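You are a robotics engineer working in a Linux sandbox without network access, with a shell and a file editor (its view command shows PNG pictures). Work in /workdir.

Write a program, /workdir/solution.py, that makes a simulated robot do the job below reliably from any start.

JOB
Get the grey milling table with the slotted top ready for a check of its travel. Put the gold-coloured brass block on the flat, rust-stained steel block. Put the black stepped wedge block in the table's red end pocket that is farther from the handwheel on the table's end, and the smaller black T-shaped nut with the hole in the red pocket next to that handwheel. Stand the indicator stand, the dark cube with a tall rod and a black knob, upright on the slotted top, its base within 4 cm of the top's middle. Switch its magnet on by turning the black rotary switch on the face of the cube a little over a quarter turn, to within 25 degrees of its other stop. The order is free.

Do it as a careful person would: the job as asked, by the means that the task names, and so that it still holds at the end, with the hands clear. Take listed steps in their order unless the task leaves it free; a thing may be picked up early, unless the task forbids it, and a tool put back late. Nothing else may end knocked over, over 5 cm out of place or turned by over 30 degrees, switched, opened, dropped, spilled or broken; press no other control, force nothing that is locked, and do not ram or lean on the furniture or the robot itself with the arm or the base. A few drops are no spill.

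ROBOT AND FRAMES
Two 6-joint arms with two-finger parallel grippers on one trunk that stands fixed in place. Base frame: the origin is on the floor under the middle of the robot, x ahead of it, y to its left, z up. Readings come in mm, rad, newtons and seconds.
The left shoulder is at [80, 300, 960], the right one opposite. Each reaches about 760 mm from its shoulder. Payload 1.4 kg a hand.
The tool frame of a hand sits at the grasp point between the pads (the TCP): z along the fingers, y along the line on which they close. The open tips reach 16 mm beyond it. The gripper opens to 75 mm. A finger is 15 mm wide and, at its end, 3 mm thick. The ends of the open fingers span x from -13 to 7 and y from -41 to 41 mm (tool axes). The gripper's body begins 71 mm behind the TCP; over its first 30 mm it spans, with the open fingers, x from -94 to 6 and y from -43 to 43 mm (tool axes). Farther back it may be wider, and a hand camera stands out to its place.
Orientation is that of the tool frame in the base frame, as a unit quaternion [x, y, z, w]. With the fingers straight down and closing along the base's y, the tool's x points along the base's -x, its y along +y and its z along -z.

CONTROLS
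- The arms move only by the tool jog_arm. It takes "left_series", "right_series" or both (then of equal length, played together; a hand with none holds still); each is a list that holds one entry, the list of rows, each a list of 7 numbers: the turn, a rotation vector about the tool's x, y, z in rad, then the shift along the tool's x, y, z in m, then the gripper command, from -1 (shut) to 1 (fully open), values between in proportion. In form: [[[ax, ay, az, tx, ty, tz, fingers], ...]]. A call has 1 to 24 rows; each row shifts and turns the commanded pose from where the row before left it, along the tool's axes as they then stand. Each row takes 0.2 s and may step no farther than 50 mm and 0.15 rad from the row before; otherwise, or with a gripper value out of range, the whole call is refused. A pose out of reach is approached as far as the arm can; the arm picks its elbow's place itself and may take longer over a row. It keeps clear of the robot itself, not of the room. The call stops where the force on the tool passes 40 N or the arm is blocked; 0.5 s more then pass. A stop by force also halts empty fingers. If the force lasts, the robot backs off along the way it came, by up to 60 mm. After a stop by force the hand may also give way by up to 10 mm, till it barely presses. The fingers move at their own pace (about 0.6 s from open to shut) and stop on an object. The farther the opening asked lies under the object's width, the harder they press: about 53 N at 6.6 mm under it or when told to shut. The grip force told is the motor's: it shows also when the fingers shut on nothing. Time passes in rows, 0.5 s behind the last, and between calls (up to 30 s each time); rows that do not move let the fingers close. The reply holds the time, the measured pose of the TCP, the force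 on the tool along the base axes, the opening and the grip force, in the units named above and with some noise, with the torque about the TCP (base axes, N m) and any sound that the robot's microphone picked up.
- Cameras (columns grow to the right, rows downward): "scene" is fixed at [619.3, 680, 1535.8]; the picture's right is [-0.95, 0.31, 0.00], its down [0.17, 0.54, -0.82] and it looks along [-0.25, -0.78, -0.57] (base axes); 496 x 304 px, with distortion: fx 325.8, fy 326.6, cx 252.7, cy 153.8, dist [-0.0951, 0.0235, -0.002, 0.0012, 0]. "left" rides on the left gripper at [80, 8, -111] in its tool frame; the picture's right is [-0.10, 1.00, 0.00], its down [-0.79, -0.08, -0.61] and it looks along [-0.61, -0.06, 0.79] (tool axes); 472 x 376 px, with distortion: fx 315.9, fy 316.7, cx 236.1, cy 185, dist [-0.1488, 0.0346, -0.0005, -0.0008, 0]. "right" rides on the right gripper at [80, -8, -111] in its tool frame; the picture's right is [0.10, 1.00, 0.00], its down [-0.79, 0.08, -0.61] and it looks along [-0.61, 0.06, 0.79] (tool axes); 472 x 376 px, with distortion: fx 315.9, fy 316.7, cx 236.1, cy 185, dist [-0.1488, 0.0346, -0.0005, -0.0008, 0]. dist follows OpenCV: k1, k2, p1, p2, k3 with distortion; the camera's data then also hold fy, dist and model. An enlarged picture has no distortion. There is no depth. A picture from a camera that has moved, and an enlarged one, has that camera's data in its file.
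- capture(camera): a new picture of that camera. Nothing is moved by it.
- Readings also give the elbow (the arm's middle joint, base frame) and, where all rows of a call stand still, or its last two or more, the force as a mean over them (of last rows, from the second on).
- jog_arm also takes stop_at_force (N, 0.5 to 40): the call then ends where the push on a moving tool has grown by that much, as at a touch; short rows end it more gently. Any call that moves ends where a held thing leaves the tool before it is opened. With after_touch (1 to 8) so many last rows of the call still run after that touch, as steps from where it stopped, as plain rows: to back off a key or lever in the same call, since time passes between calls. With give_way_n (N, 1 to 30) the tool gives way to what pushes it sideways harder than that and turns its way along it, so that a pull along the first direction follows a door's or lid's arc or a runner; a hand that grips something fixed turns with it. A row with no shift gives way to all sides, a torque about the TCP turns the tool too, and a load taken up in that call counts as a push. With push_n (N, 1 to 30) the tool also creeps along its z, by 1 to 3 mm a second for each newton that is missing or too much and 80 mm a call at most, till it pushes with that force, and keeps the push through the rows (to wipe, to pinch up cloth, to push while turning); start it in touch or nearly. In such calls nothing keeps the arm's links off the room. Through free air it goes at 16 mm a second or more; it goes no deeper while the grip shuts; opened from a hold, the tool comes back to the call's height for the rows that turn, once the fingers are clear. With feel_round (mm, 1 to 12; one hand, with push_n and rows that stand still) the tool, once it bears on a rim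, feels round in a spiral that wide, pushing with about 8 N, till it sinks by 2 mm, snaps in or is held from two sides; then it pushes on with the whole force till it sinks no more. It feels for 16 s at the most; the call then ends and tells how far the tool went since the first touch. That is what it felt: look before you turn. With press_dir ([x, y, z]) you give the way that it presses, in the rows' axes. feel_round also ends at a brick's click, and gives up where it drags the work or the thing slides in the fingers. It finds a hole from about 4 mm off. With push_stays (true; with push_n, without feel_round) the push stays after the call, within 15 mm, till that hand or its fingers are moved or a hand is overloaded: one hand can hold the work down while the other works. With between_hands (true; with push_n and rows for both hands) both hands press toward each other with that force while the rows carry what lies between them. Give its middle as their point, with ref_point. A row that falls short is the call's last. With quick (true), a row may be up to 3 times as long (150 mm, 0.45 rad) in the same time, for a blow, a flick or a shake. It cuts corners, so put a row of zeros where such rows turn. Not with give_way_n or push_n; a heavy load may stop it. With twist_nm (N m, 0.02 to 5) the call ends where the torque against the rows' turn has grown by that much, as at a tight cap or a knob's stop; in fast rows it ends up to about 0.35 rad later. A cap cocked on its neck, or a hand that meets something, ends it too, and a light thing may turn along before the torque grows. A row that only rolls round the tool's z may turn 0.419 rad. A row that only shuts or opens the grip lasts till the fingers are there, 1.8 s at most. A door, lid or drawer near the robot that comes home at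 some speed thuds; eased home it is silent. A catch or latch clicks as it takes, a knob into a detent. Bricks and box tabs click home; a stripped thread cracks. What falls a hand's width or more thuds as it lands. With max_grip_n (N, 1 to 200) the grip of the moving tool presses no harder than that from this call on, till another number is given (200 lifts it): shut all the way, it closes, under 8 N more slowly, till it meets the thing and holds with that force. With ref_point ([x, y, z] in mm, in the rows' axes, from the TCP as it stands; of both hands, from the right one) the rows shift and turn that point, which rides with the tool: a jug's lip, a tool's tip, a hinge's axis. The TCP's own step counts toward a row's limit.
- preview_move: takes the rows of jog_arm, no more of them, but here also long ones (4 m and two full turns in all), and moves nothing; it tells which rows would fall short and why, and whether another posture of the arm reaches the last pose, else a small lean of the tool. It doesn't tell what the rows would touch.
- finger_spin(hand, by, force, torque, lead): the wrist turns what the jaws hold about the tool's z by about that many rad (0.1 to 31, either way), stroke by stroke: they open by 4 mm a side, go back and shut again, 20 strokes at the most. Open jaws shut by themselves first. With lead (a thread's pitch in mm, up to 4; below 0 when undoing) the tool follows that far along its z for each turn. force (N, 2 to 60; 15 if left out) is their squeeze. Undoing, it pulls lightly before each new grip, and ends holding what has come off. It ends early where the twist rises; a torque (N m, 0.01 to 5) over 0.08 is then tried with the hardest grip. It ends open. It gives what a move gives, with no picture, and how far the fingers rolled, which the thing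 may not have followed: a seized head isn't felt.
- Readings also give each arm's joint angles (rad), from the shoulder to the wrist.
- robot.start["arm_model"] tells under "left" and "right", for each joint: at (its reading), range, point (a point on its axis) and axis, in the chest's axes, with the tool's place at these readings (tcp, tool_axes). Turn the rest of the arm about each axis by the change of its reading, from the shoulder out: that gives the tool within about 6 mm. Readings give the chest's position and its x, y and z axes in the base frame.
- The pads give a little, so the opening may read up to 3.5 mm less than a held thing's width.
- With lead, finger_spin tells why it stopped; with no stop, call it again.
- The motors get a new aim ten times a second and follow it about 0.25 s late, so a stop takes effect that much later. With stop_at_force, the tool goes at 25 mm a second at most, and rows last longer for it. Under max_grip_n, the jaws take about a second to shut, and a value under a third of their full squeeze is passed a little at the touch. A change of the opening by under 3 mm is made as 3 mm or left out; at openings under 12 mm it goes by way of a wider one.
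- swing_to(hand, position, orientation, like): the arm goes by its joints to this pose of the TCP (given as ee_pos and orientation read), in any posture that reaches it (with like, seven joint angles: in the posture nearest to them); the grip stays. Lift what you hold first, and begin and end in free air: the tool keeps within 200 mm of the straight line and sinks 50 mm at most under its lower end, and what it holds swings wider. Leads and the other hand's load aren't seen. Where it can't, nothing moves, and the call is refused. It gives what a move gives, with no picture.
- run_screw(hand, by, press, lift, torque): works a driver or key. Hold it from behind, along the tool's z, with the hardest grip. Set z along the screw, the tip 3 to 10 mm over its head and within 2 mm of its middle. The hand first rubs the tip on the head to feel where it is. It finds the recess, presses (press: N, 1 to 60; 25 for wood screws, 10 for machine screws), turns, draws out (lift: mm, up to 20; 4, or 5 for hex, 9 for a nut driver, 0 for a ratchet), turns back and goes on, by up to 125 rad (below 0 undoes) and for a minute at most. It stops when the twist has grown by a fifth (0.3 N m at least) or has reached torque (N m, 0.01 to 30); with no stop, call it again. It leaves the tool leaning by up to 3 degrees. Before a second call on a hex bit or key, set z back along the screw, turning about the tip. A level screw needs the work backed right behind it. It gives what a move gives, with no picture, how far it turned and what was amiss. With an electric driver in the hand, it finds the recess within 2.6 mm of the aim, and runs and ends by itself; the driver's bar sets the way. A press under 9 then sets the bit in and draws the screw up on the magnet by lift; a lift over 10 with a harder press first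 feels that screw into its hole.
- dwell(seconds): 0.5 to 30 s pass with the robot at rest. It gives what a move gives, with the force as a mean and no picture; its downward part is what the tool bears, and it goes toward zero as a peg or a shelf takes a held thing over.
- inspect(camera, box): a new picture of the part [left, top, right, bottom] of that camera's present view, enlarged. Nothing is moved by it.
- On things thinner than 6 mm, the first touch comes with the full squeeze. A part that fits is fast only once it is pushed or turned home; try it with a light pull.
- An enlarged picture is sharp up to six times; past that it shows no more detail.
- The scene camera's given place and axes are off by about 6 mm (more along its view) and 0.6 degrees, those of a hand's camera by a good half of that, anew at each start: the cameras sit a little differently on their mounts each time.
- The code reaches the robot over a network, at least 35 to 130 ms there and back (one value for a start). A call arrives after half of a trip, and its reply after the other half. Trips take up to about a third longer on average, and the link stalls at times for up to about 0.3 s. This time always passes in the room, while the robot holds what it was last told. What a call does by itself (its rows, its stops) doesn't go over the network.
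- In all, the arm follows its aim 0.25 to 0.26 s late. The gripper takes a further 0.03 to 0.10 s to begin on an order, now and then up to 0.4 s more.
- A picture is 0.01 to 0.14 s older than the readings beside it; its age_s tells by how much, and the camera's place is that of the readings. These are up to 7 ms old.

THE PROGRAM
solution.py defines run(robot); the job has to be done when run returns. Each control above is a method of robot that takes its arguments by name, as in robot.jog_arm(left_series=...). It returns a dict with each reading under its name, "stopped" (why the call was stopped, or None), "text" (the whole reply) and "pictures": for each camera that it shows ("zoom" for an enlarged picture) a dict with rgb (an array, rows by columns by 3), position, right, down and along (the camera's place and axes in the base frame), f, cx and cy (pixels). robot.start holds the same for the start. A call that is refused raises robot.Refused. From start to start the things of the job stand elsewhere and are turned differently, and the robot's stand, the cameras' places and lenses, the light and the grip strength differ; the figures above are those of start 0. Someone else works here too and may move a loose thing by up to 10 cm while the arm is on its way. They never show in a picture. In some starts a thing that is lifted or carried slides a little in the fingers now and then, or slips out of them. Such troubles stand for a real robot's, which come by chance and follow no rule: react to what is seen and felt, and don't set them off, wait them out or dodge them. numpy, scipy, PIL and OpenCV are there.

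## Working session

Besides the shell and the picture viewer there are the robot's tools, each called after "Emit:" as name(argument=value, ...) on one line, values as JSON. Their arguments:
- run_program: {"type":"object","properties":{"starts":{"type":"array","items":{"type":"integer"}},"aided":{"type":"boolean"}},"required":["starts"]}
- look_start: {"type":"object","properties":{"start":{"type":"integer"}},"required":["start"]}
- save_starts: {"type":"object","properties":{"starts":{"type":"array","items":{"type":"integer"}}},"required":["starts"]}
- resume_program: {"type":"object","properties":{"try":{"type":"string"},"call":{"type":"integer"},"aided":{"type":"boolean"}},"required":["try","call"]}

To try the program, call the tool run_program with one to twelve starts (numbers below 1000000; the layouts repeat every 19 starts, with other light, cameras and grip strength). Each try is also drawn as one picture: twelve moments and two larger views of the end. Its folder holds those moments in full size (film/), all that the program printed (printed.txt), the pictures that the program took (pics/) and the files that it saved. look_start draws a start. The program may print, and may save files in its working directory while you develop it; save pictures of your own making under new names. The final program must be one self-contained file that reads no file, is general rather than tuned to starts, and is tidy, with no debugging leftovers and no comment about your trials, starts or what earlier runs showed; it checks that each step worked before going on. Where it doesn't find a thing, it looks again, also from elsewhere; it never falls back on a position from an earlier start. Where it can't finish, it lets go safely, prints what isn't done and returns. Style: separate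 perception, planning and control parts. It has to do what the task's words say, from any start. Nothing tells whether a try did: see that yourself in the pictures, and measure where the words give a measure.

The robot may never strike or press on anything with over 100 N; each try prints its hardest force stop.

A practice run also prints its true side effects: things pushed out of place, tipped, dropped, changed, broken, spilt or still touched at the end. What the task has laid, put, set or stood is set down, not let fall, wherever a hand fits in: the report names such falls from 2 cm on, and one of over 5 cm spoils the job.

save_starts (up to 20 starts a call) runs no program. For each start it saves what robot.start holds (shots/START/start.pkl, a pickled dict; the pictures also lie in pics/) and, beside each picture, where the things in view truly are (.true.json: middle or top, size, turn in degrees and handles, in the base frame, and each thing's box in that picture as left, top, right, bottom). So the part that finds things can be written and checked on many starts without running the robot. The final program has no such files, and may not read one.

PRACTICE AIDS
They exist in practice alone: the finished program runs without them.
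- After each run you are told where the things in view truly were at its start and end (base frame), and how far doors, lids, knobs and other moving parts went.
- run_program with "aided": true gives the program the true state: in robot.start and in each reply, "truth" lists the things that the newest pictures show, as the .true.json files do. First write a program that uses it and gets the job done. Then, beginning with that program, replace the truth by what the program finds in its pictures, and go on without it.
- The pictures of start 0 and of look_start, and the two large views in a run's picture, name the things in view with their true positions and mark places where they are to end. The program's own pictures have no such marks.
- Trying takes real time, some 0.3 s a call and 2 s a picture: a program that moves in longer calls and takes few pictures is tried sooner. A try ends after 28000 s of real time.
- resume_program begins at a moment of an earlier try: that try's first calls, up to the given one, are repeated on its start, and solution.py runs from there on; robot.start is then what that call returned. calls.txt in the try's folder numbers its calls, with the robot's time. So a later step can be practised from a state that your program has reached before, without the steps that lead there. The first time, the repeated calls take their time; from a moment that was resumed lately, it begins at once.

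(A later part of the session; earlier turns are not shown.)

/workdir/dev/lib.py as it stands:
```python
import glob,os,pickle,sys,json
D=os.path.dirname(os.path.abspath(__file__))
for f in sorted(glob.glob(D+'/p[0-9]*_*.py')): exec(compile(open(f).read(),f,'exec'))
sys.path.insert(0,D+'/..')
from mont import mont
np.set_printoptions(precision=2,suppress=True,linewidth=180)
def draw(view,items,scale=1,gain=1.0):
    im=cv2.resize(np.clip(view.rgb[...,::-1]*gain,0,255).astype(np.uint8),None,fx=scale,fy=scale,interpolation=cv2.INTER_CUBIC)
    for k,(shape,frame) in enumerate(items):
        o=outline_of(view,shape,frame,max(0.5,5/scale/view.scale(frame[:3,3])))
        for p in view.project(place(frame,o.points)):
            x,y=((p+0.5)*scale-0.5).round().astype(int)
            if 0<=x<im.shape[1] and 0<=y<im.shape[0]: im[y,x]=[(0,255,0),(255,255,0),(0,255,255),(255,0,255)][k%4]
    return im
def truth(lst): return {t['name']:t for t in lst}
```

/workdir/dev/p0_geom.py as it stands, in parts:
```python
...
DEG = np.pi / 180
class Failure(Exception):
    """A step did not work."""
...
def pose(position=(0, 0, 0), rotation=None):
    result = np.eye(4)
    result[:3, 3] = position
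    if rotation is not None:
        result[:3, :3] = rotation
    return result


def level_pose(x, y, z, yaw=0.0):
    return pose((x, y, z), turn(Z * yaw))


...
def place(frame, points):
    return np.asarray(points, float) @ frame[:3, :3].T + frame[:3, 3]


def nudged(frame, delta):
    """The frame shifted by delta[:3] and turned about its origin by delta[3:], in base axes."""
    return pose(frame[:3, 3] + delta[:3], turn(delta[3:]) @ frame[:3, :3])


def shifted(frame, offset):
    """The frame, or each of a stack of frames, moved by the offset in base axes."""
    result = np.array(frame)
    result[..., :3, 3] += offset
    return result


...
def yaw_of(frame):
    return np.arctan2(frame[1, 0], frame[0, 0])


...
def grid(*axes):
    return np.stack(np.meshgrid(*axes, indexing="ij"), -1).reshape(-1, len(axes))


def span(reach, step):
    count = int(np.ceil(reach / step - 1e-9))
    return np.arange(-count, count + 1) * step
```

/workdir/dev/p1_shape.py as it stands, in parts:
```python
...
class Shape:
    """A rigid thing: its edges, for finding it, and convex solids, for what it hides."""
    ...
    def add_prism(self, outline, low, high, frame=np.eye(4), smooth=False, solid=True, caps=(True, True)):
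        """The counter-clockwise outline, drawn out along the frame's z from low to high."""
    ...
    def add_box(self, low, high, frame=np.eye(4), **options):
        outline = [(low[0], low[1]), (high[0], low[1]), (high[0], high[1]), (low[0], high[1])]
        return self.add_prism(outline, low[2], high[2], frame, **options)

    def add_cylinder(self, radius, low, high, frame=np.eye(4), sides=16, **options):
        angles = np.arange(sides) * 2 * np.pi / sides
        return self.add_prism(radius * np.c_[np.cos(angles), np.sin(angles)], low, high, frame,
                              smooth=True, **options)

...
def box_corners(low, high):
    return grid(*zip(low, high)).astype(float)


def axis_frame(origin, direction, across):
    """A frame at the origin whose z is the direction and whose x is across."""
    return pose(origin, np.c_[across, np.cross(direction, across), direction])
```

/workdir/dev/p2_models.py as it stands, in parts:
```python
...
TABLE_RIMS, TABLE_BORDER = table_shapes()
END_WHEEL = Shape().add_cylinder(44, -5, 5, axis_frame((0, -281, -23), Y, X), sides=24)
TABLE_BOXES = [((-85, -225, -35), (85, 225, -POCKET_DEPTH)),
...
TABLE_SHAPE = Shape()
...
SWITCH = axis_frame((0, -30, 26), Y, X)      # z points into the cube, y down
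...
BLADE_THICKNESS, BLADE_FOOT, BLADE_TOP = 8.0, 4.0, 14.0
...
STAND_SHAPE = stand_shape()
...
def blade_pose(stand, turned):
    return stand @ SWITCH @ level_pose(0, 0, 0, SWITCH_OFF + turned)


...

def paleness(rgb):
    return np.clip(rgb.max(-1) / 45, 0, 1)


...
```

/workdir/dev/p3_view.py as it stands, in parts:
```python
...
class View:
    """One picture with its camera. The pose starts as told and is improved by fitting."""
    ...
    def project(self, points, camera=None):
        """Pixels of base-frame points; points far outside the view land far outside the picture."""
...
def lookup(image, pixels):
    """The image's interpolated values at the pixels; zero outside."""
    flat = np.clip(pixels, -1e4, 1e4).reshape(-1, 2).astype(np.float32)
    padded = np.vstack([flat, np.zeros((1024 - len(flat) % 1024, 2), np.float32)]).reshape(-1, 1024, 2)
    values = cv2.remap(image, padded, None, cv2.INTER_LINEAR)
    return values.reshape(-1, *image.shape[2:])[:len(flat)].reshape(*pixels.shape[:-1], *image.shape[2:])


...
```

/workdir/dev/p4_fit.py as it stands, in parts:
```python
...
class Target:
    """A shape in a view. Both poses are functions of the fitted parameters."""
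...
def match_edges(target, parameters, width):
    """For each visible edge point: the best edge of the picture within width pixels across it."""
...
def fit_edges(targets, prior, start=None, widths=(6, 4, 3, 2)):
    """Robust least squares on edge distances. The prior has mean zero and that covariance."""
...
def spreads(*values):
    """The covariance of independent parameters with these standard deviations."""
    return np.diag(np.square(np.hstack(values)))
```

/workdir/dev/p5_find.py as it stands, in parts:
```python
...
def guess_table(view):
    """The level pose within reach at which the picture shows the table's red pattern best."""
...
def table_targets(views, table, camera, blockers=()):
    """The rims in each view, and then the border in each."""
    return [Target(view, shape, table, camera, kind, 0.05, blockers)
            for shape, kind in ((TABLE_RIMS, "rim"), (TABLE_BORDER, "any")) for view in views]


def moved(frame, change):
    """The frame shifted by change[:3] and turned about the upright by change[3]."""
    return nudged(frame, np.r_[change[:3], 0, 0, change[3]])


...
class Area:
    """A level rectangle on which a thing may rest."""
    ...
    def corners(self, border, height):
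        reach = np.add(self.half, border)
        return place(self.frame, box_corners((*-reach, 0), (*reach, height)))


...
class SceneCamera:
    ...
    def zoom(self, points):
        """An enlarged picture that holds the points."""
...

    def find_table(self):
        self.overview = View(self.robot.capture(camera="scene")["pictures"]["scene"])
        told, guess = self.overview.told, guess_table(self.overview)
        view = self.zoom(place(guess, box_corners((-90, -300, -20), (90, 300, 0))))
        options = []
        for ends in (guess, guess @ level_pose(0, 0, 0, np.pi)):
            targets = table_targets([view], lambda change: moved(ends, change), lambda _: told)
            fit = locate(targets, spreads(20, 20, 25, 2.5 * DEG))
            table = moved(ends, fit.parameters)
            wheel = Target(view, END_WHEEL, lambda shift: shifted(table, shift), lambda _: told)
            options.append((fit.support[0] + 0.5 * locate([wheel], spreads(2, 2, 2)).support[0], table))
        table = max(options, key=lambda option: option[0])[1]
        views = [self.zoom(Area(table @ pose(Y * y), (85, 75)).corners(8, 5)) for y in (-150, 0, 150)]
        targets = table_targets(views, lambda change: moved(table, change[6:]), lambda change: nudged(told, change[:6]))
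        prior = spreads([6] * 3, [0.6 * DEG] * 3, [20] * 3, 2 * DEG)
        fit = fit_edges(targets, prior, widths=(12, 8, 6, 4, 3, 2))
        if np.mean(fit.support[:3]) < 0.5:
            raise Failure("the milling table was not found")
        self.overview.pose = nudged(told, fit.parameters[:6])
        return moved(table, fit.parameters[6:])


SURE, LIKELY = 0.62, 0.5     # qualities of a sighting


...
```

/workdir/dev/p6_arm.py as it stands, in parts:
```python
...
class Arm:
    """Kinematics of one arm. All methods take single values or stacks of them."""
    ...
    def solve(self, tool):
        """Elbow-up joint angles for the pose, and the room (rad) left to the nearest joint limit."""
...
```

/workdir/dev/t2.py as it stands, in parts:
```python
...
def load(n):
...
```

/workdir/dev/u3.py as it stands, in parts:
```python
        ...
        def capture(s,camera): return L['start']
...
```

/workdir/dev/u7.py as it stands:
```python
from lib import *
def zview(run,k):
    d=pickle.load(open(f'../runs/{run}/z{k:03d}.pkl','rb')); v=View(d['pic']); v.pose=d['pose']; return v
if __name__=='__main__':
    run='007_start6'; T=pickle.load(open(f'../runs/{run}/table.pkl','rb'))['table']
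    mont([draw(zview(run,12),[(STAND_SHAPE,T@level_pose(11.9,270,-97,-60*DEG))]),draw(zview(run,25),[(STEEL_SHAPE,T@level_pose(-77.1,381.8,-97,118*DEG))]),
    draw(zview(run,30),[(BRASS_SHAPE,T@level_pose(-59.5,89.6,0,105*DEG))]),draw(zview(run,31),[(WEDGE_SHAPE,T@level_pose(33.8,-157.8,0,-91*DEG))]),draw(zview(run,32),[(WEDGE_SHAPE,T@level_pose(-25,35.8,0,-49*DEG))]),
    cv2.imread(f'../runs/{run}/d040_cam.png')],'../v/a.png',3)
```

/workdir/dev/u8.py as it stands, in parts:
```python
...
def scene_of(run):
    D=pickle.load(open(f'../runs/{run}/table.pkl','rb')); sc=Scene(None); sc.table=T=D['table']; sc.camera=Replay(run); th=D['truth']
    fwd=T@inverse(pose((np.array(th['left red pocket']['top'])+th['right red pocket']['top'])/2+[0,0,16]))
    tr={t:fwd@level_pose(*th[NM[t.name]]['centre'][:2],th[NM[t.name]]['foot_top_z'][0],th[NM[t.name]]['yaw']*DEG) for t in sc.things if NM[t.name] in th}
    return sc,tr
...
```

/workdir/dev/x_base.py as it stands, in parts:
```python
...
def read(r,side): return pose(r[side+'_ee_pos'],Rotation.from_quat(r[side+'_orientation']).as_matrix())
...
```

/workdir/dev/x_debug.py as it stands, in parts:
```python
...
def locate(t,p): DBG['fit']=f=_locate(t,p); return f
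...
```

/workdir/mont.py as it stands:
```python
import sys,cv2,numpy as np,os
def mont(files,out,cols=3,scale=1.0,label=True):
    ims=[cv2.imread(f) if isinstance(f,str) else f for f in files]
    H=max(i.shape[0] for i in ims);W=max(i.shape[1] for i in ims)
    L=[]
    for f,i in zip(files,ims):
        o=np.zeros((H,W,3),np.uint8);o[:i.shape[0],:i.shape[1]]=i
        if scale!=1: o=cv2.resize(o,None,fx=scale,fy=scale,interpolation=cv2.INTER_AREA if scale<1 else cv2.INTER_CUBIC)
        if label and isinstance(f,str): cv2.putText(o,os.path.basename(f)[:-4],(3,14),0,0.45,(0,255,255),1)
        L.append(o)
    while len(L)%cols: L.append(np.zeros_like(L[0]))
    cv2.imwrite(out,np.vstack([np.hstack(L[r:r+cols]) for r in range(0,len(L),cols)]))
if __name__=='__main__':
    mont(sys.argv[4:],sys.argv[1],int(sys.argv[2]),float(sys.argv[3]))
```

```bash
cd /workdir/runs/009_start4; sed -n '/== lift/,$p' log.txt | tail -32 | cut -c1-150 | grep '^\['; cd /workdir/dev; cat > u11.py <<'E'
from lib import *
np.set_printoptions(precision=2,suppress=True,linewidth=180,floatmode='fixed',sign=' ')
run=sys.argv[1]; n=int(run.split('start')[1])%19
start=pickle.load(open(f'../shots/{n}/start.pkl','rb'))
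D=pickle.load(open(f'../runs/{run}/data.pkl','rb'))
arms={s:Arm(start,s) for s in ('left','right')}; prev={}
for d in D[int(sys.argv[2]):int(sys.argv[3])]:
    a=arms[d['side']]; qc=a.solve(np.array(d['commands']))[0]; qr=a.solve(d['reading'])[0]
    p=prev.get(d['side'],(qr,qr)); prev[d['side']]=(qc[-1],qr)
    print('%3d'%d['call'],(d['load'] or '-')[:3].ljust(3),'%2d'%len(qc),'dc',' '.join('%5.1f'%v for v in (qc[-1]-p[0])/DEG),'| dr',' '.join('%5.1f'%v for v in (qr-p[1])/DEG),'| c-r',' '.join('%5.2f'%v for v in (qc[-1]-qr)/DEG))
E
python3 u11.py 009_start4 2 45
```

```text
[86 413s]     r 23 at [ 472.9 -405.9 1024.2] c-r [ 0.5 -3.1 -0.4] [-0.6 -0.5 -0.8] lag [4.  1.6 6.6] F [6.2 1.1 3.2] open 16.3
[87 416s]   camera OK 0.71 265 [-0.1  2.3 -0.6] [0.1 0.1 0.3] sd [1.7 1.6 1.7] [0.4 0.4 0.3]
[88 420s]     r 1 at [ 471.  -411.  1020.2] c-r [-0.5 -3.3 -0.8] [-0.8  0.2 -0.6] lag [ 1.  -3.8  2.1] F [-5.4 -0.7 -4.4] open 16.3
[89 422s]     r 1 at [ 469.6 -411.6 1018.6] c-r [-0.4 -2.2 -1.4] [-1.   0.3 -0.2] lag [-0.2 -3.4 -0.2] F [-0.8  1.2 -0.1] open 16.3
[90 424s]     r 1 at [ 469.8 -409.9 1018.4] c-r [-0.7 -3.1 -2.2] [-1.3  0.3 -0. ] lag [-0.3 -2.4 -1.2] F [ 1.3 -0.3  0.8] open 16.3
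[91 428s]     r 7 at [ 470.7 -412.7  998. ] c-r [ -1.5  -0.2 -11. ] [-0.4  1.2  0.1] lag [-0.3 -2.4 -1.2] F [3.8 0.5 6.9] open 16.3
[92 430s]     r 1 at [ 470.5 -412.9  997. ] c-r [ -2.2   1.6 -16.5] [0.5 2.3 0.2] lag [-1.2 -0.7 -7.6] F [-1.1  0.9  6.2] open 16.3
[93 432s]     r 1 at [ 470.7 -411.8  996.5] c-r [ -3.1   2.4 -22.4] [1.2 3.4 0.2] lag [ -2.    1.2 -14. ] F [-4.   0.1  4.2] open 16.3
[94 434s]     r 1 at [ 470.8 -412.4  996.2] c-r [ -4.1   3.9 -28.5] [1.9 4.4 0.3] lag [ -2.9   2.1 -20.4] F [-0.7  0.7 10.4] open 16.3
[95 436s]     r 1 at [ 470.6 -412.7  995.5] c-r [ -4.9   5.8 -34.2] [2.4 5.4 0.4] lag [ -3.9   3.6 -26.8] F [-6.8  0.3  7.7] open 16.3
[96 440s]     r 4 at [ 471.  -412.7  995.3] c-r [ -5.3   5.8 -40. ] [2.5 5.4 0.3] lag [ -3.9   3.6 -26.8] F [ 0.1  1.1 13.1] open 16.3
[97 443s]     r 1 at [ 471.2 -412.1  994.8] c-r [ -6.6   6.8 -45.4] [3.1 6.6 0.4] lag [ -5.    5.3 -33.2] F [-5.5  0.5 12.1] open 16.3
[98 446s]     r 1 at [ 471.1 -412.5  994. ] c-r [ -7.8   8.5 -51. ] [3.7 7.5 0.5] lag [ -6.3   6.5 -39.6] F [-5.3  1.3 14.1] open 16.3
[99 448s]     r 1 at [ 471.4 -412.3  993.6] c-r [ -9.2   9.9 -56.9] [4.3 8.2 0.6] lag [ -7.5   8.1 -46. ] F [-7.6  1.1 15. ] open 16.3
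[100 450s]     r 1 at [ 471.9 -412.7  993.2] c-r [-11.2  11.7 -62.9] [5.  9.1 0.8] lag [ -8.9   9.6 -52.4] F [-4.   0.8 19.6] open 16.3
[101 453s] STOPPED time_s: 222.0
[101 453s] FAILURE Stopped the right hand stopped: stopped in row 1 (right hand): the force on the tool passed its limit at 40 N (the readings are fro
[101 453s] == recover
[102 455s]     r 1 at [ 476.4 -422.6  978.6] c-r [-1.8 -2.1  0.4] [-0.6  0.4 -0. ] lag [0. 0. 0.] F [ 2.4 -0.4  1.2] open 31.2
[103 458s]     r 6 at [ 469.9 -400.  1016.5] c-r [ 1.6 -3.6  0.4] [-1.2 -0.  -0.5] lag [0. 0. 0.] F [-4.9 -1.7 -1.8] open 31.2
[103 458s] end
 35 -   16 dc   0.3   0.4   0.0  -0.7   0.3   0.1 | dr   0.0   0.0   0.0   0.0   0.0   0.0 | c-r  0.27  0.39  0.04 -0.70  0.31  0.06
 37 -    6 dc   3.1 -20.5  21.9 -17.8  -2.0 -14.6 | dr   3.3 -19.2  20.9 -17.5  -1.7 -14.2 | c-r  0.06 -0.92  1.10 -1.03 -0.07 -0.32
 39 -    9 dc  15.4  34.6 -38.4  12.5  20.0  33.5 | dr  15.2  33.0 -37.0  11.1  19.4  32.5 | c-r  0.22  0.62 -0.30  0.30  0.47  0.63
 41 -    1 dc  -2.6  -1.1   2.5  -2.4  -2.4  -2.8 | dr  -2.1  -0.0   2.5  -2.2  -1.6  -1.8 | c-r -0.28 -0.49 -0.31 -0.00 -0.33 -0.33
 42 -    1 dc   0.6  -0.3  -0.9   0.7   0.4   0.5 | dr   0.3  -0.2  -1.2   0.8  -0.0   0.1 | c-r  0.05 -0.54 -0.03 -0.11  0.09  0.11
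 43 -    1 dc   0.4  -0.1  -0.0   0.1   0.4   0.4 | dr   0.1   0.1  -0.2   0.1   0.1   0.1 | c-r  0.33 -0.70  0.13 -0.10  0.43  0.43
 44 -    6 dc  -1.7   1.3   6.3  -8.3  -0.8  -1.7 | dr  -1.1   0.2   5.5  -7.6  -0.1  -1.0 | c-r -0.30  0.40  0.97 -0.75 -0.21 -0.24
 46 -    3 dc  -0.3  -0.2   1.5  -1.1   0.1   0.1 | dr  -0.4   0.0   1.9  -1.4  -0.1  -0.1 | c-r -0.22  0.18  0.54 -0.45  0.05 -0.03
 47 -    1 dc  -0.1   0.7   0.2  -0.2   0.1  -0.0 | dr  -0.1   0.4   0.7  -0.4   0.1   0.0 | c-r -0.26  0.45  0.03 -0.24  0.07 -0.08
 48 -    1 dc  -0.1   0.3  -0.3   0.1   0.0  -0.0 | dr  -0.0   0.3   0.0  -0.2  -0.1  -0.1 | c-r -0.32  0.52 -0.29  0.05  0.18 -0.02
 49 -    1 dc  -0.1   0.1  -0.3   0.2   0.1   0.0 | dr  -0.2   0.2  -0.5   0.4   0.0   0.1 | c-r -0.21  0.42 -0.15 -0.10  0.23 -0.06
 50 -    1 dc   0.0   0.0   0.0   0.0   0.0   0.0 | dr   0.0  -0.1   0.0  -0.4   0.3  -0.1 | c-r -0.26  0.50 -0.15  0.27 -0.07  0.00
 51 T-n  4 dc  -0.0   1.4  -7.8   6.5  -0.1   0.1 | dr  -0.2   1.2  -7.2   6.2  -0.2   0.0 | c-r -0.14  0.68 -0.76  0.58  0.02  0.09
 52 T-n 15 dc  33.0   2.6  -2.2  -1.8  -2.1  -3.4 | dr  32.7   4.6  -4.1  -0.1  -1.7  -2.9 | c-r  0.12 -1.28  1.18 -1.05 -0.35 -0.43
 54 T-n  1 dc   0.3  -0.4  -0.9  -0.2  -1.2  -0.4 | dr   0.3  -0.5  -0.3  -0.7  -1.2  -0.5 | c-r  0.16 -1.17  0.56 -0.58 -0.30 -0.26
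 55 T-n  1 dc   0.1  -0.3  -0.1   0.3   0.3   0.1 | dr  -0.0  -0.1  -0.2   0.2  -0.0  -0.0 | c-r  0.31 -1.35  0.59 -0.54  0.03 -0.19
 56 T-n  1 dc   0.1  -0.2   0.0   0.1   0.3   0.1 | dr   0.3  -0.3  -0.1   0.1   0.0   0.1 | c-r  0.20 -1.29  0.69 -0.52  0.31 -0.19
 57 T-n  1 dc  -0.1  -0.0   0.1   0.0   0.3   0.0 | dr  -0.1  -0.1  -0.3   0.4   0.1  -0.1 | c-r  0.20 -1.22  1.11 -0.92  0.53 -0.10
 58 T-n  7 dc   0.0  -1.6   9.2  -7.5   0.0   0.0 | dr   0.1  -1.5   8.7  -7.1   0.1  -0.1 | c-r  0.17 -1.32  1.59 -1.35  0.45  0.00
 59 T-n  1 dc  -0.0   0.0   0.7  -0.6   0.2   0.2 | dr   0.1  -0.2   1.2  -1.1   0.2   0.1 | c-r  0.06 -1.10  1.08 -0.86  0.45  0.05
 60 T-n  1 dc  -0.1   0.2  -0.3   0.3   0.0   0.1 | dr  -0.1   0.0   0.2  -0.0   0.1   0.2 | c-r  0.05 -0.97  0.61 -0.57  0.33 -0.04
 61 T-n  1 dc  -0.0   0.1  -0.4   0.3  -0.1  -0.1 | dr  -0.0  -0.1  -0.1   0.0  -0.0  -0.0 | c-r  0.05 -0.75  0.31 -0.34  0.28 -0.05
 62 T-n  4 dc   0.0  -0.2   1.6  -1.5   0.0   0.0 | dr  -0.0   0.0   0.6  -0.7  -0.0  -0.0 | c-r  0.06 -0.95  1.30 -1.12  0.29 -0.04
 63 T-n  1 dc   0.0   0.1   0.2  -0.2  -0.0  -0.0 | dr  -0.1  -0.2   0.5  -0.6   0.0  -0.0 | c-r  0.12 -0.70  1.03 -0.68  0.20 -0.04
 64 T-n  1 dc   0.0   0.2  -0.0   0.2  -0.1  -0.0 | dr   0.1  -0.0   0.1  -0.1  -0.0  -0.1 | c-r  0.11 -0.48  0.91 -0.42  0.12  0.02
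 65 T-n  1 dc   0.0   0.2  -0.1   0.2  -0.1   0.0 | dr   0.1   0.1  -0.0   0.1   0.2   0.1 | c-r -0.02 -0.34  0.85 -0.24 -0.12 -0.05
 66 T-n  1 dc  -0.1   0.2  -0.1   0.2  -0.2  -0.0 | dr  -0.1  -0.2   0.4  -0.4  -0.1  -0.0 | c-r -0.01  0.02  0.39  0.32 -0.26 -0.08
 67 T-n  1 dc   0.0   0.0  -0.0   0.0   0.0   0.0 | dr  -0.0  -0.0   0.1  -0.1  -0.0  -0.0 | c-r  0.03  0.05  0.31  0.38 -0.24 -0.04
 68 -    3 dc  -0.0   0.4  -3.4   3.0  -0.0  -0.0 | dr  -0.0   0.2  -3.3   3.4  -0.1   0.0 | c-r  0.04  0.23  0.16  0.05 -0.20 -0.11
 69 -    6 dc   1.5  -1.5  -6.7   8.7   0.7   1.4 | dr   1.3  -0.3  -6.6   8.6   0.1   1.1 | c-r  0.23 -0.98  0.10  0.12  0.36  0.18
 70 -    1 dc   0.0   0.0  -0.0   0.0   0.0   0.0 | dr   0.1   0.1  -0.4   0.4   0.1   0.1 | c-r  0.12 -1.07  0.46 -0.26  0.22  0.09
 72 -   13 dc -32.6 -18.8  25.4 -14.9 -35.5 -53.4 | dr -32.2 -19.0  25.1 -14.7 -35.0 -53.0 | c-r -0.30 -0.91  0.76 -0.42 -0.36 -0.27
 74 -    1 dc  -0.8  -2.2   2.6  -2.4   1.3   0.0 | dr  -1.0  -2.3   2.6  -2.1   0.7  -0.1 | c-r -0.13 -0.80  0.77 -0.72  0.24 -0.17
 75 -    1 dc   0.3   0.6  -0.8   0.4  -0.1   0.1 | dr   0.2   0.1  -0.1   0.1   0.1  -0.1 | c-r  0.02 -0.31  0.06 -0.41  0.09 -0.04
 76 -    1 dc   0.2   0.5  -0.7   0.3  -0.1   0.1 | dr   0.1  -0.0  -0.6  -0.0   0.1   0.1 | c-r  0.12  0.21 -0.09 -0.03 -0.12  0.00
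 77 -    1 dc   0.1   0.5  -0.3   0.4  -0.2   0.1 | dr   0.1   0.1   0.1  -0.2  -0.2   0.1 | c-r  0.11  0.65 -0.43  0.51 -0.14  0.01
 78 -    6 dc   1.2   3.4   3.8  -7.4   0.7   1.0 | dr   1.1   3.8   2.3  -6.0   0.2   0.7 | c-r  0.21  0.25  1.04 -0.80  0.38  0.33
 80 -    3 dc   0.1   0.2   1.1  -1.0  -0.6  -0.7 | dr   0.2  -0.1   1.4  -1.2   0.1   0.0 | c-r  0.14  0.47  0.73 -0.67 -0.29 -0.40
 81 -    1 dc   0.0   0.3   0.6  -0.4  -0.2  -0.3 | dr  -0.0   0.3   0.7  -0.6  -0.4  -0.5 | c-r  0.21  0.44  0.62 -0.52 -0.09 -0.18
 82 -    1 dc  -0.0   0.0  -0.0   0.0  -0.0  -0.0 | dr   0.0  -0.0  -0.0  -0.3  -0.3  -0.0 | c-r  0.18  0.45  0.64 -0.20  0.21 -0.17
 83 wed  5 dc  -0.0   0.3  -6.2   5.7  -0.1  -0.1 | dr   0.0   0.7  -4.9   5.9   0.2   0.1 | c-r  0.09  0.02 -0.58 -0.40 -0.12 -0.36
 84 wed  1 dc  -0.0  -0.3  -0.6  -0.2   0.1  -0.0 | dr  -0.0   0.1  -0.7   0.3   0.0  -0.4 | c-r  0.10 -0.35 -0.51 -0.98 -0.06  0.05
 85 wed  1 dc  -0.0  -0.3  -0.5  -0.1   0.1   0.3 | dr  -0.0  -0.0  -0.6  -0.0   0.0  -0.0 | c-r  0.13 -0.62 -0.39 -1.11  0.01  0.40
```

```bash
cd /workdir/dev; cat > u12.py <<'E'
from lib import *
import time
ims=[]
for run in sorted(glob.glob('../runs/00[5-9]_*')):
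    if not os.path.exists(run+'/table.pkl'): continue
    D=pickle.load(open(run+'/table.pkl','rb')); told=D['told']; T=D['table']
    if abs(yaw_of(T))>2: T=T@level_pose(0,0,0,np.pi)
    zs=[pickle.load(open(f,'rb')) for f in sorted(glob.glob(run+'/z*.pkl'))[:4]]
    views=[View(z['pic']) for z in zs]; out=[]; t0=time.time()
    for table in (T,T@level_pose(0,0,0,np.pi)):
        targets = table_targets(views[1:], lambda c: moved(table, c[6:]), lambda c: nudged(told, c[:6]))
        fit = fit_edges(targets, spreads([6] * 3, [0.6 * DEG] * 3, [20] * 3, 2 * DEG), widths=(12, 8, 6, 4, 3, 2))
        cam=nudged(told,fit.parameters[:6]); tb=moved(table,fit.parameters[6:])
        wheel = Target(views[0], END_WHEEL, lambda shift: shifted(tb, shift), lambda _: cam)
        w=locate([wheel], spreads(1.5, 1.5, 1.5))
        out.append('rims %s border %.2f wheel %.2f'%(np.round(fit.support[:3],2),np.mean(fit.support[3:]),w.support[0]))
        if table is T: ims.append(draw(views[0],[(END_WHEEL,tb),(TABLE_RIMS,tb)]))
    print(run[8:].ljust(12),' || '.join(out),'%.0fs'%(time.time()-t0))
cv2.imwrite('../v/t.png',np.vstack([np.hstack([cv2.resize(i,(496,304)) for i in ims[k:k+3]]) for k in (0,3,len(ims)-3)]))
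E
python3 u12.py
```

```text
Traceback (most recent call last):
  File "/workdir/dev/u12.py", line 6, in <module>
    D=pickle.load(open(run+'/table.pkl','rb')); told=D['told']; T=D['table']
                                                     ~^^^^^^^^
KeyError: 'told'
```

View /workdir/v/t.png

```text
The path /workdir/v/t.png does not exist. Please provide a valid path.
```

```bash
cd /workdir/dev; sed -i "s/told=D\['told'\]; T=D\['table'\]/T=D['table']; told=View(pickle.load(open(run+'\/z%s'%sorted(os.path.basename(f)[1:] for f in glob.glob(run+'\/z*.pkl'))[0],'rb'))['pic']).told/" u12.py; python3 - <<'E'
s=open('u12.py').read()
s=s.replace("cam=nudged(told,fit.parameters[:6])","cam=nudged(told,fit.parameters[:6])")
open('u12.py','w').write(s)
E
python3 u12.py
```

```text
005_start12  rims [0.95 0.95 0.95] border 0.93 wheel 0.69 || rims [0.86 0.86 0.86] border 0.93 wheel 0.29 2s
005_start14  rims [0.93 0.93 0.93] border 0.68 wheel 0.39 || rims [0.84 0.84 0.84] border 0.68 wheel 0.18 1s
005_start15  rims [0.95 0.95 0.95] border 0.87 wheel 0.46 || rims [0.86 0.86 0.86] border 0.87 wheel 0.35 1s
005_start16  rims [0.95 0.95 0.95] border 0.95 wheel 0.42 || rims [0.87 0.87 0.87] border 0.95 wheel 0.31 1s
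005_start9   rims [0.93 0.93 0.93] border 0.87 wheel 0.31 || rims [0.83 0.83 0.83] border 0.87 wheel 0.16 1s
007_start6   rims [0.7  0.88 0.85] border 0.66 wheel 0.52 || rims [0.68 0.87 0.73] border 0.67 wheel 0.31 1s
008_start0   rims [0.95 0.87 0.88] border 0.62 wheel 0.13 || rims [0.65 0.85 0.77] border 0.61 wheel 0.27 1s
008_start6   rims [0.7  0.88 0.85] border 0.66 wheel 0.53 || rims [0.68 0.87 0.73] border 0.66 wheel 0.33 1s
008_start9   rims [0.09 0.2  0.22] border 0.27 wheel 0.26 || rims [0.08 0.1  0.16] border 0.10 wheel 0.11 1s
009_start0   rims [0.95 0.87 0.88] border 0.62 wheel 0.13 || rims [0.65 0.85 0.77] border 0.61 wheel 0.27 1s
009_start4   rims [0.89 0.89 0.96] border 0.69 wheel 0.18 || rims [0.76 0.88 0.81] border 0.65 wheel 0.24 1s
```

View /workdir/v/t.png

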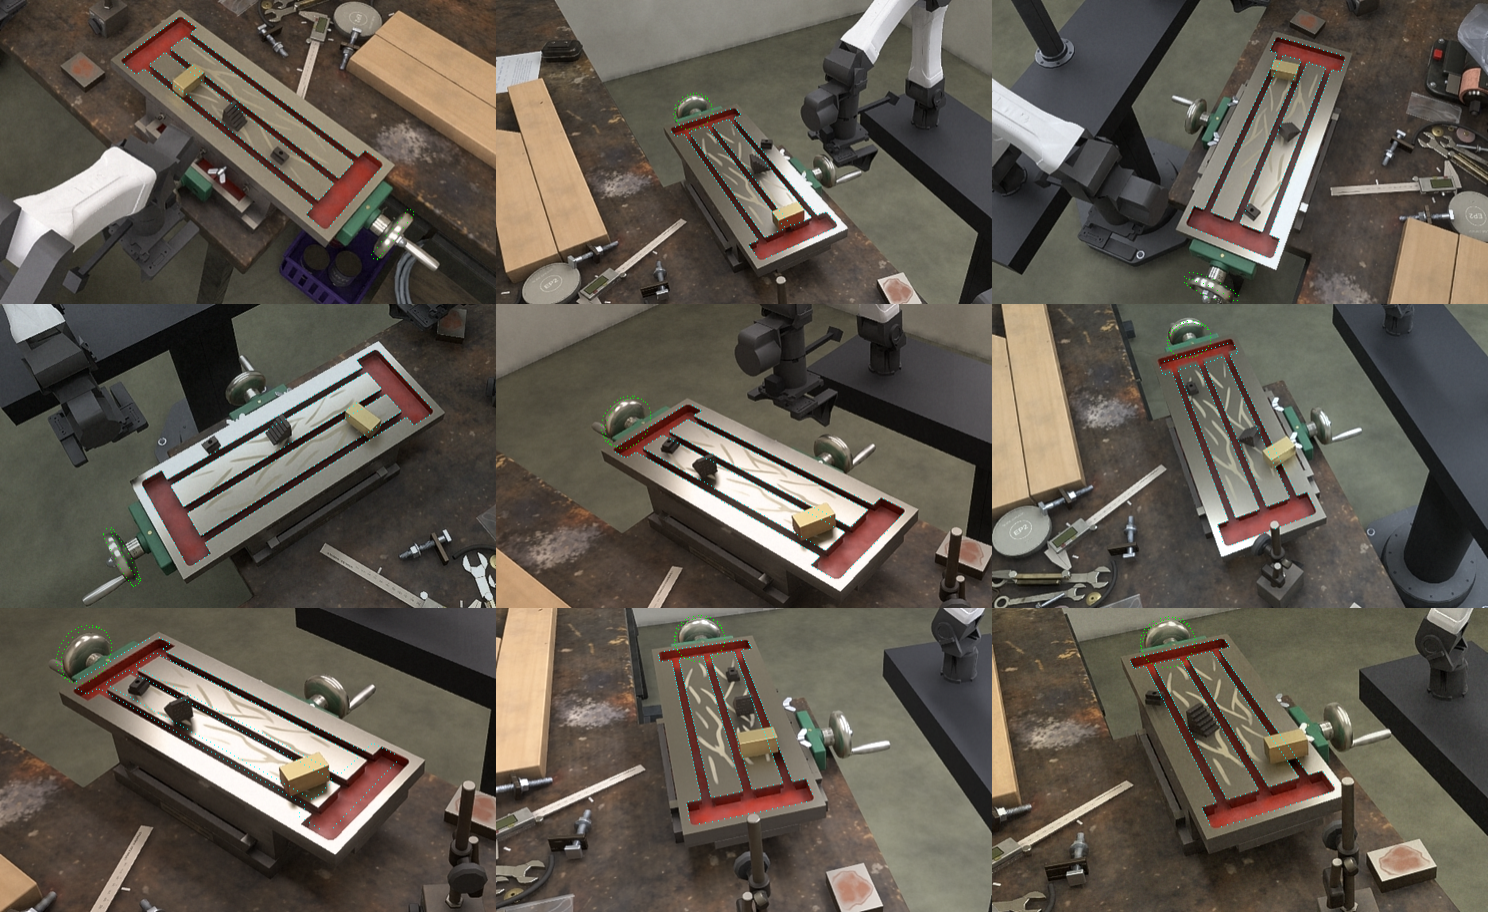

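```bash
cd /workdir/dev; python3 - <<'E'
s=open('p5_find.py').read()
a=s.index("    def find_table(self):"); b=s.index("SURE, LIKELY")
s=s[:a]+'''    def find_table(self):
        """The table's pose. Its ends differ by the widths of the pockets and the handwheel's green bearing."""
        self.overview = View(self.robot.capture(camera="scene")["pictures"]["scene"])
        told, guess = self.overview.told, guess_table(self.overview)
        whole = self.zoom(place(guess, box_corners((-90, -300, -20), (90, 300, 0))))
        targets = table_targets([whole], lambda change: moved(guess, change), lambda _: told)
        rough = moved(guess, locate(targets, spreads(20, 20, 25, 2.5 * DEG)).parameters)
        views = [self.zoom(Area(rough @ pose(Y * y), (85, 75)).corners(8, 5)) for y in (-150, 0, 150)]
        prior, options = spreads([6] * 3, [0.6 * DEG] * 3, [20] * 3, 2 * DEG), []
        for start in (rough, rough @ level_pose(0, 0, 0, np.pi)):
            targets = table_targets(views, lambda change: moved(start, change[6:]),
                                    lambda change: nudged(told, change[:6]))
            fit = fit_edges(targets, prior, widths=(16, 12, 8, 6, 4, 3, 2))
            table, camera = moved(start, fit.parameters[6:]), nudged(told, fit.parameters[:6])
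            green = greenness(lookup(whole.smooth, whole.project(place(table, BEARING_TOP), camera)))
            options.append((np.mean(fit.support[:3]), np.percentile(green, 75), table, camera))
        support, _, table, camera = max(options, key=lambda option: option[0] + option[1])
        if support < 0.6:
            raise Failure("the milling table was not found")
        self.overview.pose = camera
        return table


'''+s[b:]
open('p5_find.py','w').write(s)
s=open('p2_models.py').read()
s=s.replace("END_WHEEL = Shape().add_cylinder(44, -5, 5, axis_frame((0, -281, -23), Y, X), sides=24)","BEARING_TOP = grid(span(36, 4), np.arange(-244, -227, 4), [-4])")
s=s.replace("def paleness(rgb):","""def greenness(rgb):
    red, green, blue = np.moveaxis(rgb, -1, 0)
    return np.clip((green - red) / (green + 20), 0, 0.3)


def paleness(rgb):""")
open('p2_models.py','w').write(s)
E
cat > u12.py <<'E'
from lib import *
import time
for run in sorted(glob.glob('../runs/%s_*'%sys.argv[1])):
    if not os.path.exists(run+'/table.pkl'): continue
    n=int(run.split('start')[1]); D=pickle.load(open(run+'/table.pkl','rb'))
    zs=[pickle.load(open(f,'rb')) for f in sorted(glob.glob(run+'/z*.pkl'))[:4]]
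    T=D['table']; cam=D['camera']
    if abs(yaw_of(T))>2: T=T@level_pose(0,0,0,np.pi)
    v=View(zs[0]['pic'])
    print(run,[np.percentile(greenness(lookup(v.smooth,v.project(place(t,BEARING_TOP),cam))),[50,75]) for t in (T,T@level_pose(0,0,0,np.pi))])
E
python3 u12.py '00[5-9]'
cat > u13.py <<'E'
from u8 import *
ims=[]
for run in sys.argv[1:]:
    D=pickle.load(open(f'../runs/{run}/table.pkl','rb'))
    if abs(yaw_of(D['table']))>2: continue
    sc,tr=scene_of(run); t=sc.stand; F=tr[t]
    v=sc.camera.zoom(t.corners(F)); px=v.project(t.corners(F)); lo=np.maximum(px.min(0)-12,0).astype(int); hi=(px.max(0)+12).astype(int)
    k=500/(hi-lo)[1]
    for items in ([],[(t.shape,F)]):
        im=draw(v,items,k,1.8)[int(lo[1]*k):int(lo[1]*k)+500,int(lo[0]*k):int(hi[0]*k)]
        ims.append(np.pad(im,((0,500-len(im)),(0,0),(0,0))))
n=len(ims)//4*2; rows=[np.hstack(ims[:n]),np.hstack(ims[n:])]; w=max(r.shape[1] for r in rows)
cv2.imwrite('../v/t.png',np.vstack([np.pad(r,((0,0),(0,w-r.shape[1]),(0,0))) for r in rows]))
E
python3 u13.py 008_start0 008_start6 008_start9 005_start12 005_start14 005_start15
```

```text
../runs/005_start12 [array([0.29, 0.3 ]), array([0., 0.])]
../runs/005_start14 [array([0.19, 0.24]), array([0., 0.])]
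../runs/005_start15 [array([0.26, 0.26]), array([0., 0.])]
../runs/005_start16 [array([0.26, 0.27]), array([0., 0.])]
../runs/005_start9 [array([0.18, 0.22]), array([0., 0.])]
../runs/007_start6 [array([0.29, 0.3 ]), array([0., 0.])]
../runs/008_start0 [array([0.17, 0.23]), array([0., 0.])]
../runs/008_start6 [array([0.29, 0.3 ]), array([0., 0.])]
../runs/008_start9 [array([0.19, 0.23]), array([0., 0.])]
../runs/009_start0 [array([0.17, 0.23]), array([0., 0.])]
../runs/009_start4 [array([0.13, 0.22]), array([0., 0.])]
```

View /workdir/v/t.png

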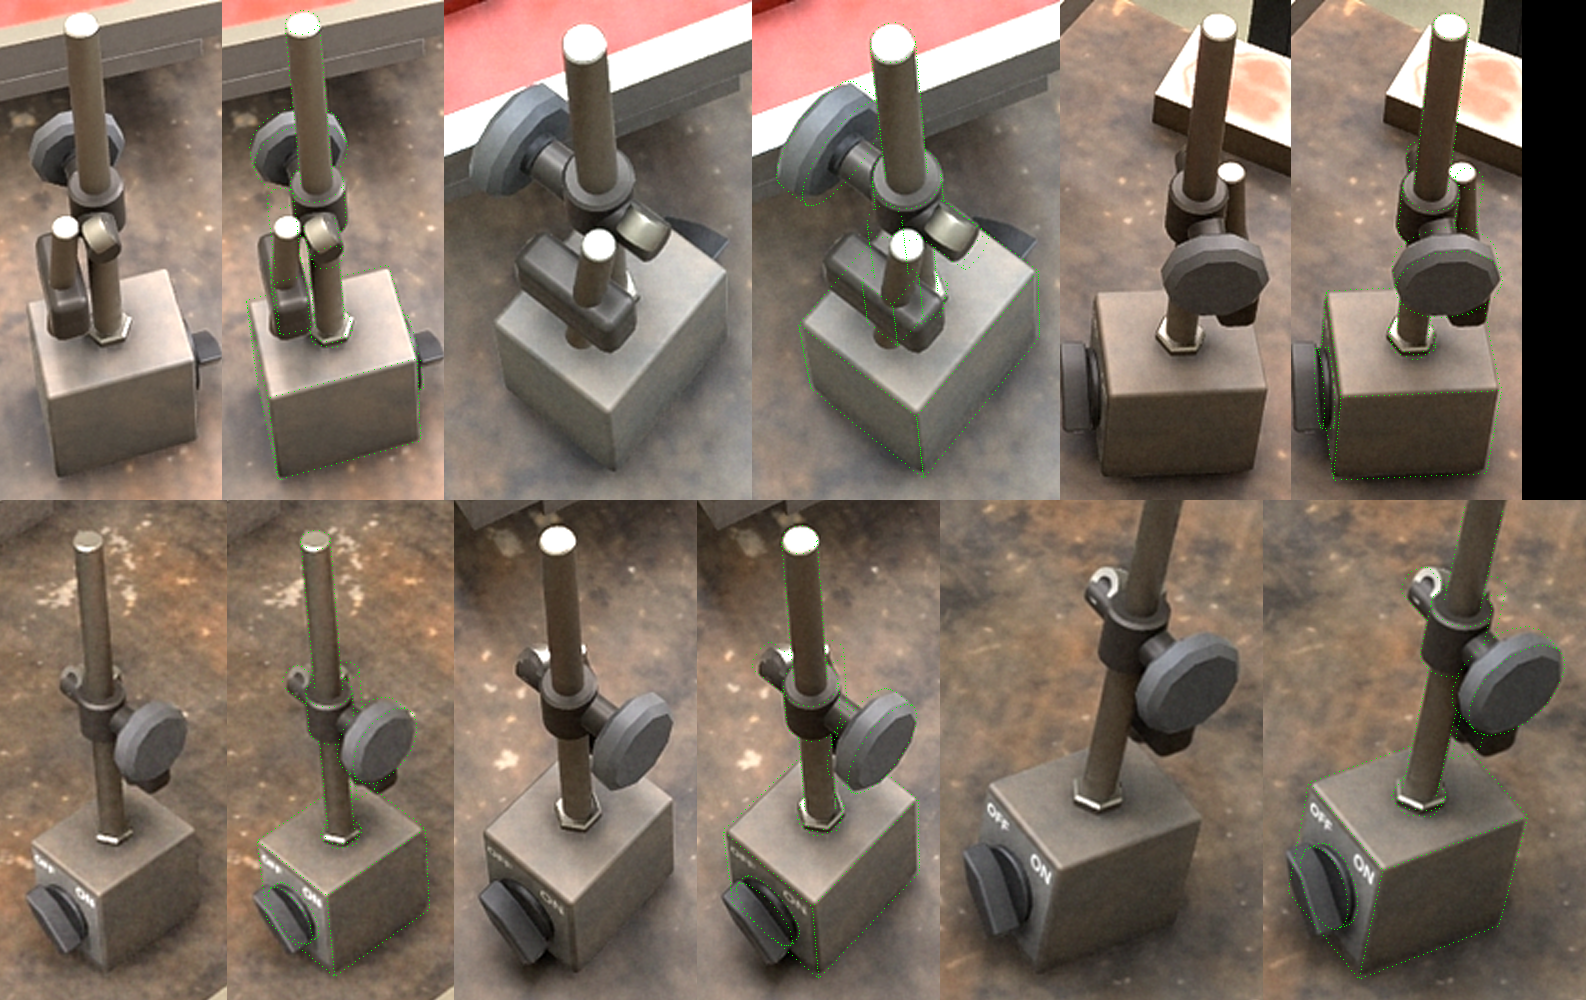

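```bash
cd /workdir/dev; cat > u14.py <<'E'
from u8 import *
P=dict(cx=23.5,cy=29,ch=54.5,c0=1,nr=9.5,nh=58,clr=10,cl0=121,cl1=143,kr=18.5,k0=23,k1=33,ky=1,kz=132,sr=6.5,er=7,ex=-20,ey=0,ez=132,eh=4,ax=-3,ay=15,ar=4.5,a1=143,bx0=-10,bx1=24,by0=10,by1=21,bz0=78,bz1=100,rr=6,top=225,bt=14,bl=16)
def mk(p):
    g=type('P',(),p)
    shape = Shape().add_box((-g.cx, -g.cy, g.c0), (g.cx, g.cy, g.ch))
    shape.add_cylinder(g.rr, g.nh, g.top, caps=(False, True))
    shape.add_cylinder(g.nr, g.ch, g.nh, sides=6)
    shape.add_cylinder(g.clr, g.cl0, g.cl1)
    shape.add_cylinder(g.kr, g.k0, g.k1, axis_frame((0, g.ky, g.kz), X, Y))
    shape.add_cylinder(g.sr, 10, g.k0, axis_frame((0, g.ky, g.kz), X, Y), caps=(False, False))
    shape.add_cylinder(g.er, -g.eh, g.eh, axis_frame((g.ex, g.ey, g.ez), Y, X))
    shape.add_cylinder(g.ar, g.bz1, g.a1, pose((g.ax, g.ay, 0)), caps=(False, True))
    shape.add_box((g.bx0, g.by0, g.bz0), (g.bx1, g.by1, g.bz1))
    shape.add_cylinder(15.5, -BLADE_FOOT, 0, SWITCH)
    shape.add_prism([(-2.5, -g.bl), (2.5, -g.bl), (4, 0), (2.5, g.bl), (-2.5, g.bl), (-4, 0)], -g.bt, -BLADE_FOOT, blade_pose(np.eye(4),0))
    return shape
cases=[]
for run in '008_start0 008_start6 008_start9 005_start12 005_start14 005_start15 005_start16 007_start6'.split()[:7]:
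    sc,tr=scene_of(run); F=tr[sc.stand]; cases.append([sc.camera.zoom(sc.stand.corners(F)),F,[(TABLE_SHAPE,sc.table)]])
def score(shape,refit=False):
    out=[]
    for c in cases:
        v,F,bl=c; cam=v.pose
        t=Target(v,shape,lambda ch:moved(F,ch),lambda _:cam,'any',0.012,bl)
        if refit:
            f=fit_edges([t],spreads(2,2,0.3,1*DEG),widths=(4,3,2)); c[1]=moved(F,f.parameters); out.append(f.support[0])
        else:
            pts,n,found,w=match_edges(t,np.zeros(4),3); e=((v.project(place(F,pts))-found)*n).sum(1); out.append((w/(1+(e/1.3)**2)).sum())
    return np.array(out)
if __name__=='__main__':
    print(score(STAND_SHAPE,True)); print(score(mk(P),True))
    for rnd,steps in enumerate(((-4,-2,-1,1,2,4),(-2,-1,-.5,.5,1,2))):
        best=score(mk(P)).mean()
        for k in P:
            for s in steps:
                if k in('rr','cx','cy','ch','c0','top') and abs(s)>1: continue
                Q=dict(P); Q[k]=P0[k]+s if s!=steps[0] and False else P[k]+s
                try: sc_=score(mk(Q)).mean()
                except Exception: continue
                if sc_>best+0.0005: best,P=sc_,Q
        print(score(mk(P),True),P,flush=True)
    pickle.dump(P,open('P.pkl','wb'))
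    ims=[]
    for v,F,bl in cases:
        px=v.project(place(F,STAND_SHAPE.corners)); lo=np.maximum(px.min(0)-12,0).astype(int); hi=(px.max(0)+12).astype(int); k=700/(hi-lo)[1]
        im=draw(v,[(mk(P),F)],k,1.6)[int(lo[1]*k):int(lo[1]*k)+700,int(lo[0]*k):int(hi[0]*k)]; ims.append(np.pad(im,((0,700-len(im)),(0,0),(0,0))))
    cv2.imwrite('../v/t.png',np.hstack(ims[:5]))
E
timeout 570 python3 u14.py
```

```text
[0.68 0.51 0.68 0.73 0.58 0.65 0.67]
[0.7  0.58 0.74 0.74 0.72 0.7  0.72]
[0.75 0.66 0.76 0.77 0.75 0.76 0.78] {'cx': 23.5, 'cy': 29, 'ch': 54.5, 'c0': 1, 'nr': 5.5, 'nh': 58, 'clr': 10, 'cl0': 121, 'cl1': 141, 'kr': 18.5, 'k0': 19, 'k1': 33, 'ky': 1, 'kz': 132, 'sr': 6.5, 'er': 4, 'ex': -16, 'ey': 0, 'ez': 132, 'eh': 4, 'ax': -8, 'ay': 15, 'ar': 4.5, 'a1': 143, 'bx0': -10, 'bx1': 17, 'by0': 11, 'by1': 21, 'bz0': 83, 'bz1': 100, 'rr': 6, 'top': 225, 'bt': 14, 'bl': 16}
[0.75 0.66 0.77 0.79 0.75 0.77 0.79] {'cx': 23.5, 'cy': 29, 'ch': 54.5, 'c0': 1, 'nr': 5.5, 'nh': 58, 'clr': 10, 'cl0': 121, 'cl1': 141, 'kr': 18.5, 'k0': 19, 'k1': 33, 'ky': 1, 'kz': 132, 'sr': 7.0, 'er': 4, 'ex': -14, 'ey': 0, 'ez': 132, 'eh': 4, 'ax': -8, 'ay': 15, 'ar': 4.5, 'a1': 143, 'bx0': -11, 'bx1': 15.5, 'by0': 11, 'by1': 23, 'bz0': 83.5, 'bz1': 100, 'rr': 6, 'top': 225, 'bt': 14, 'bl': 16}
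```

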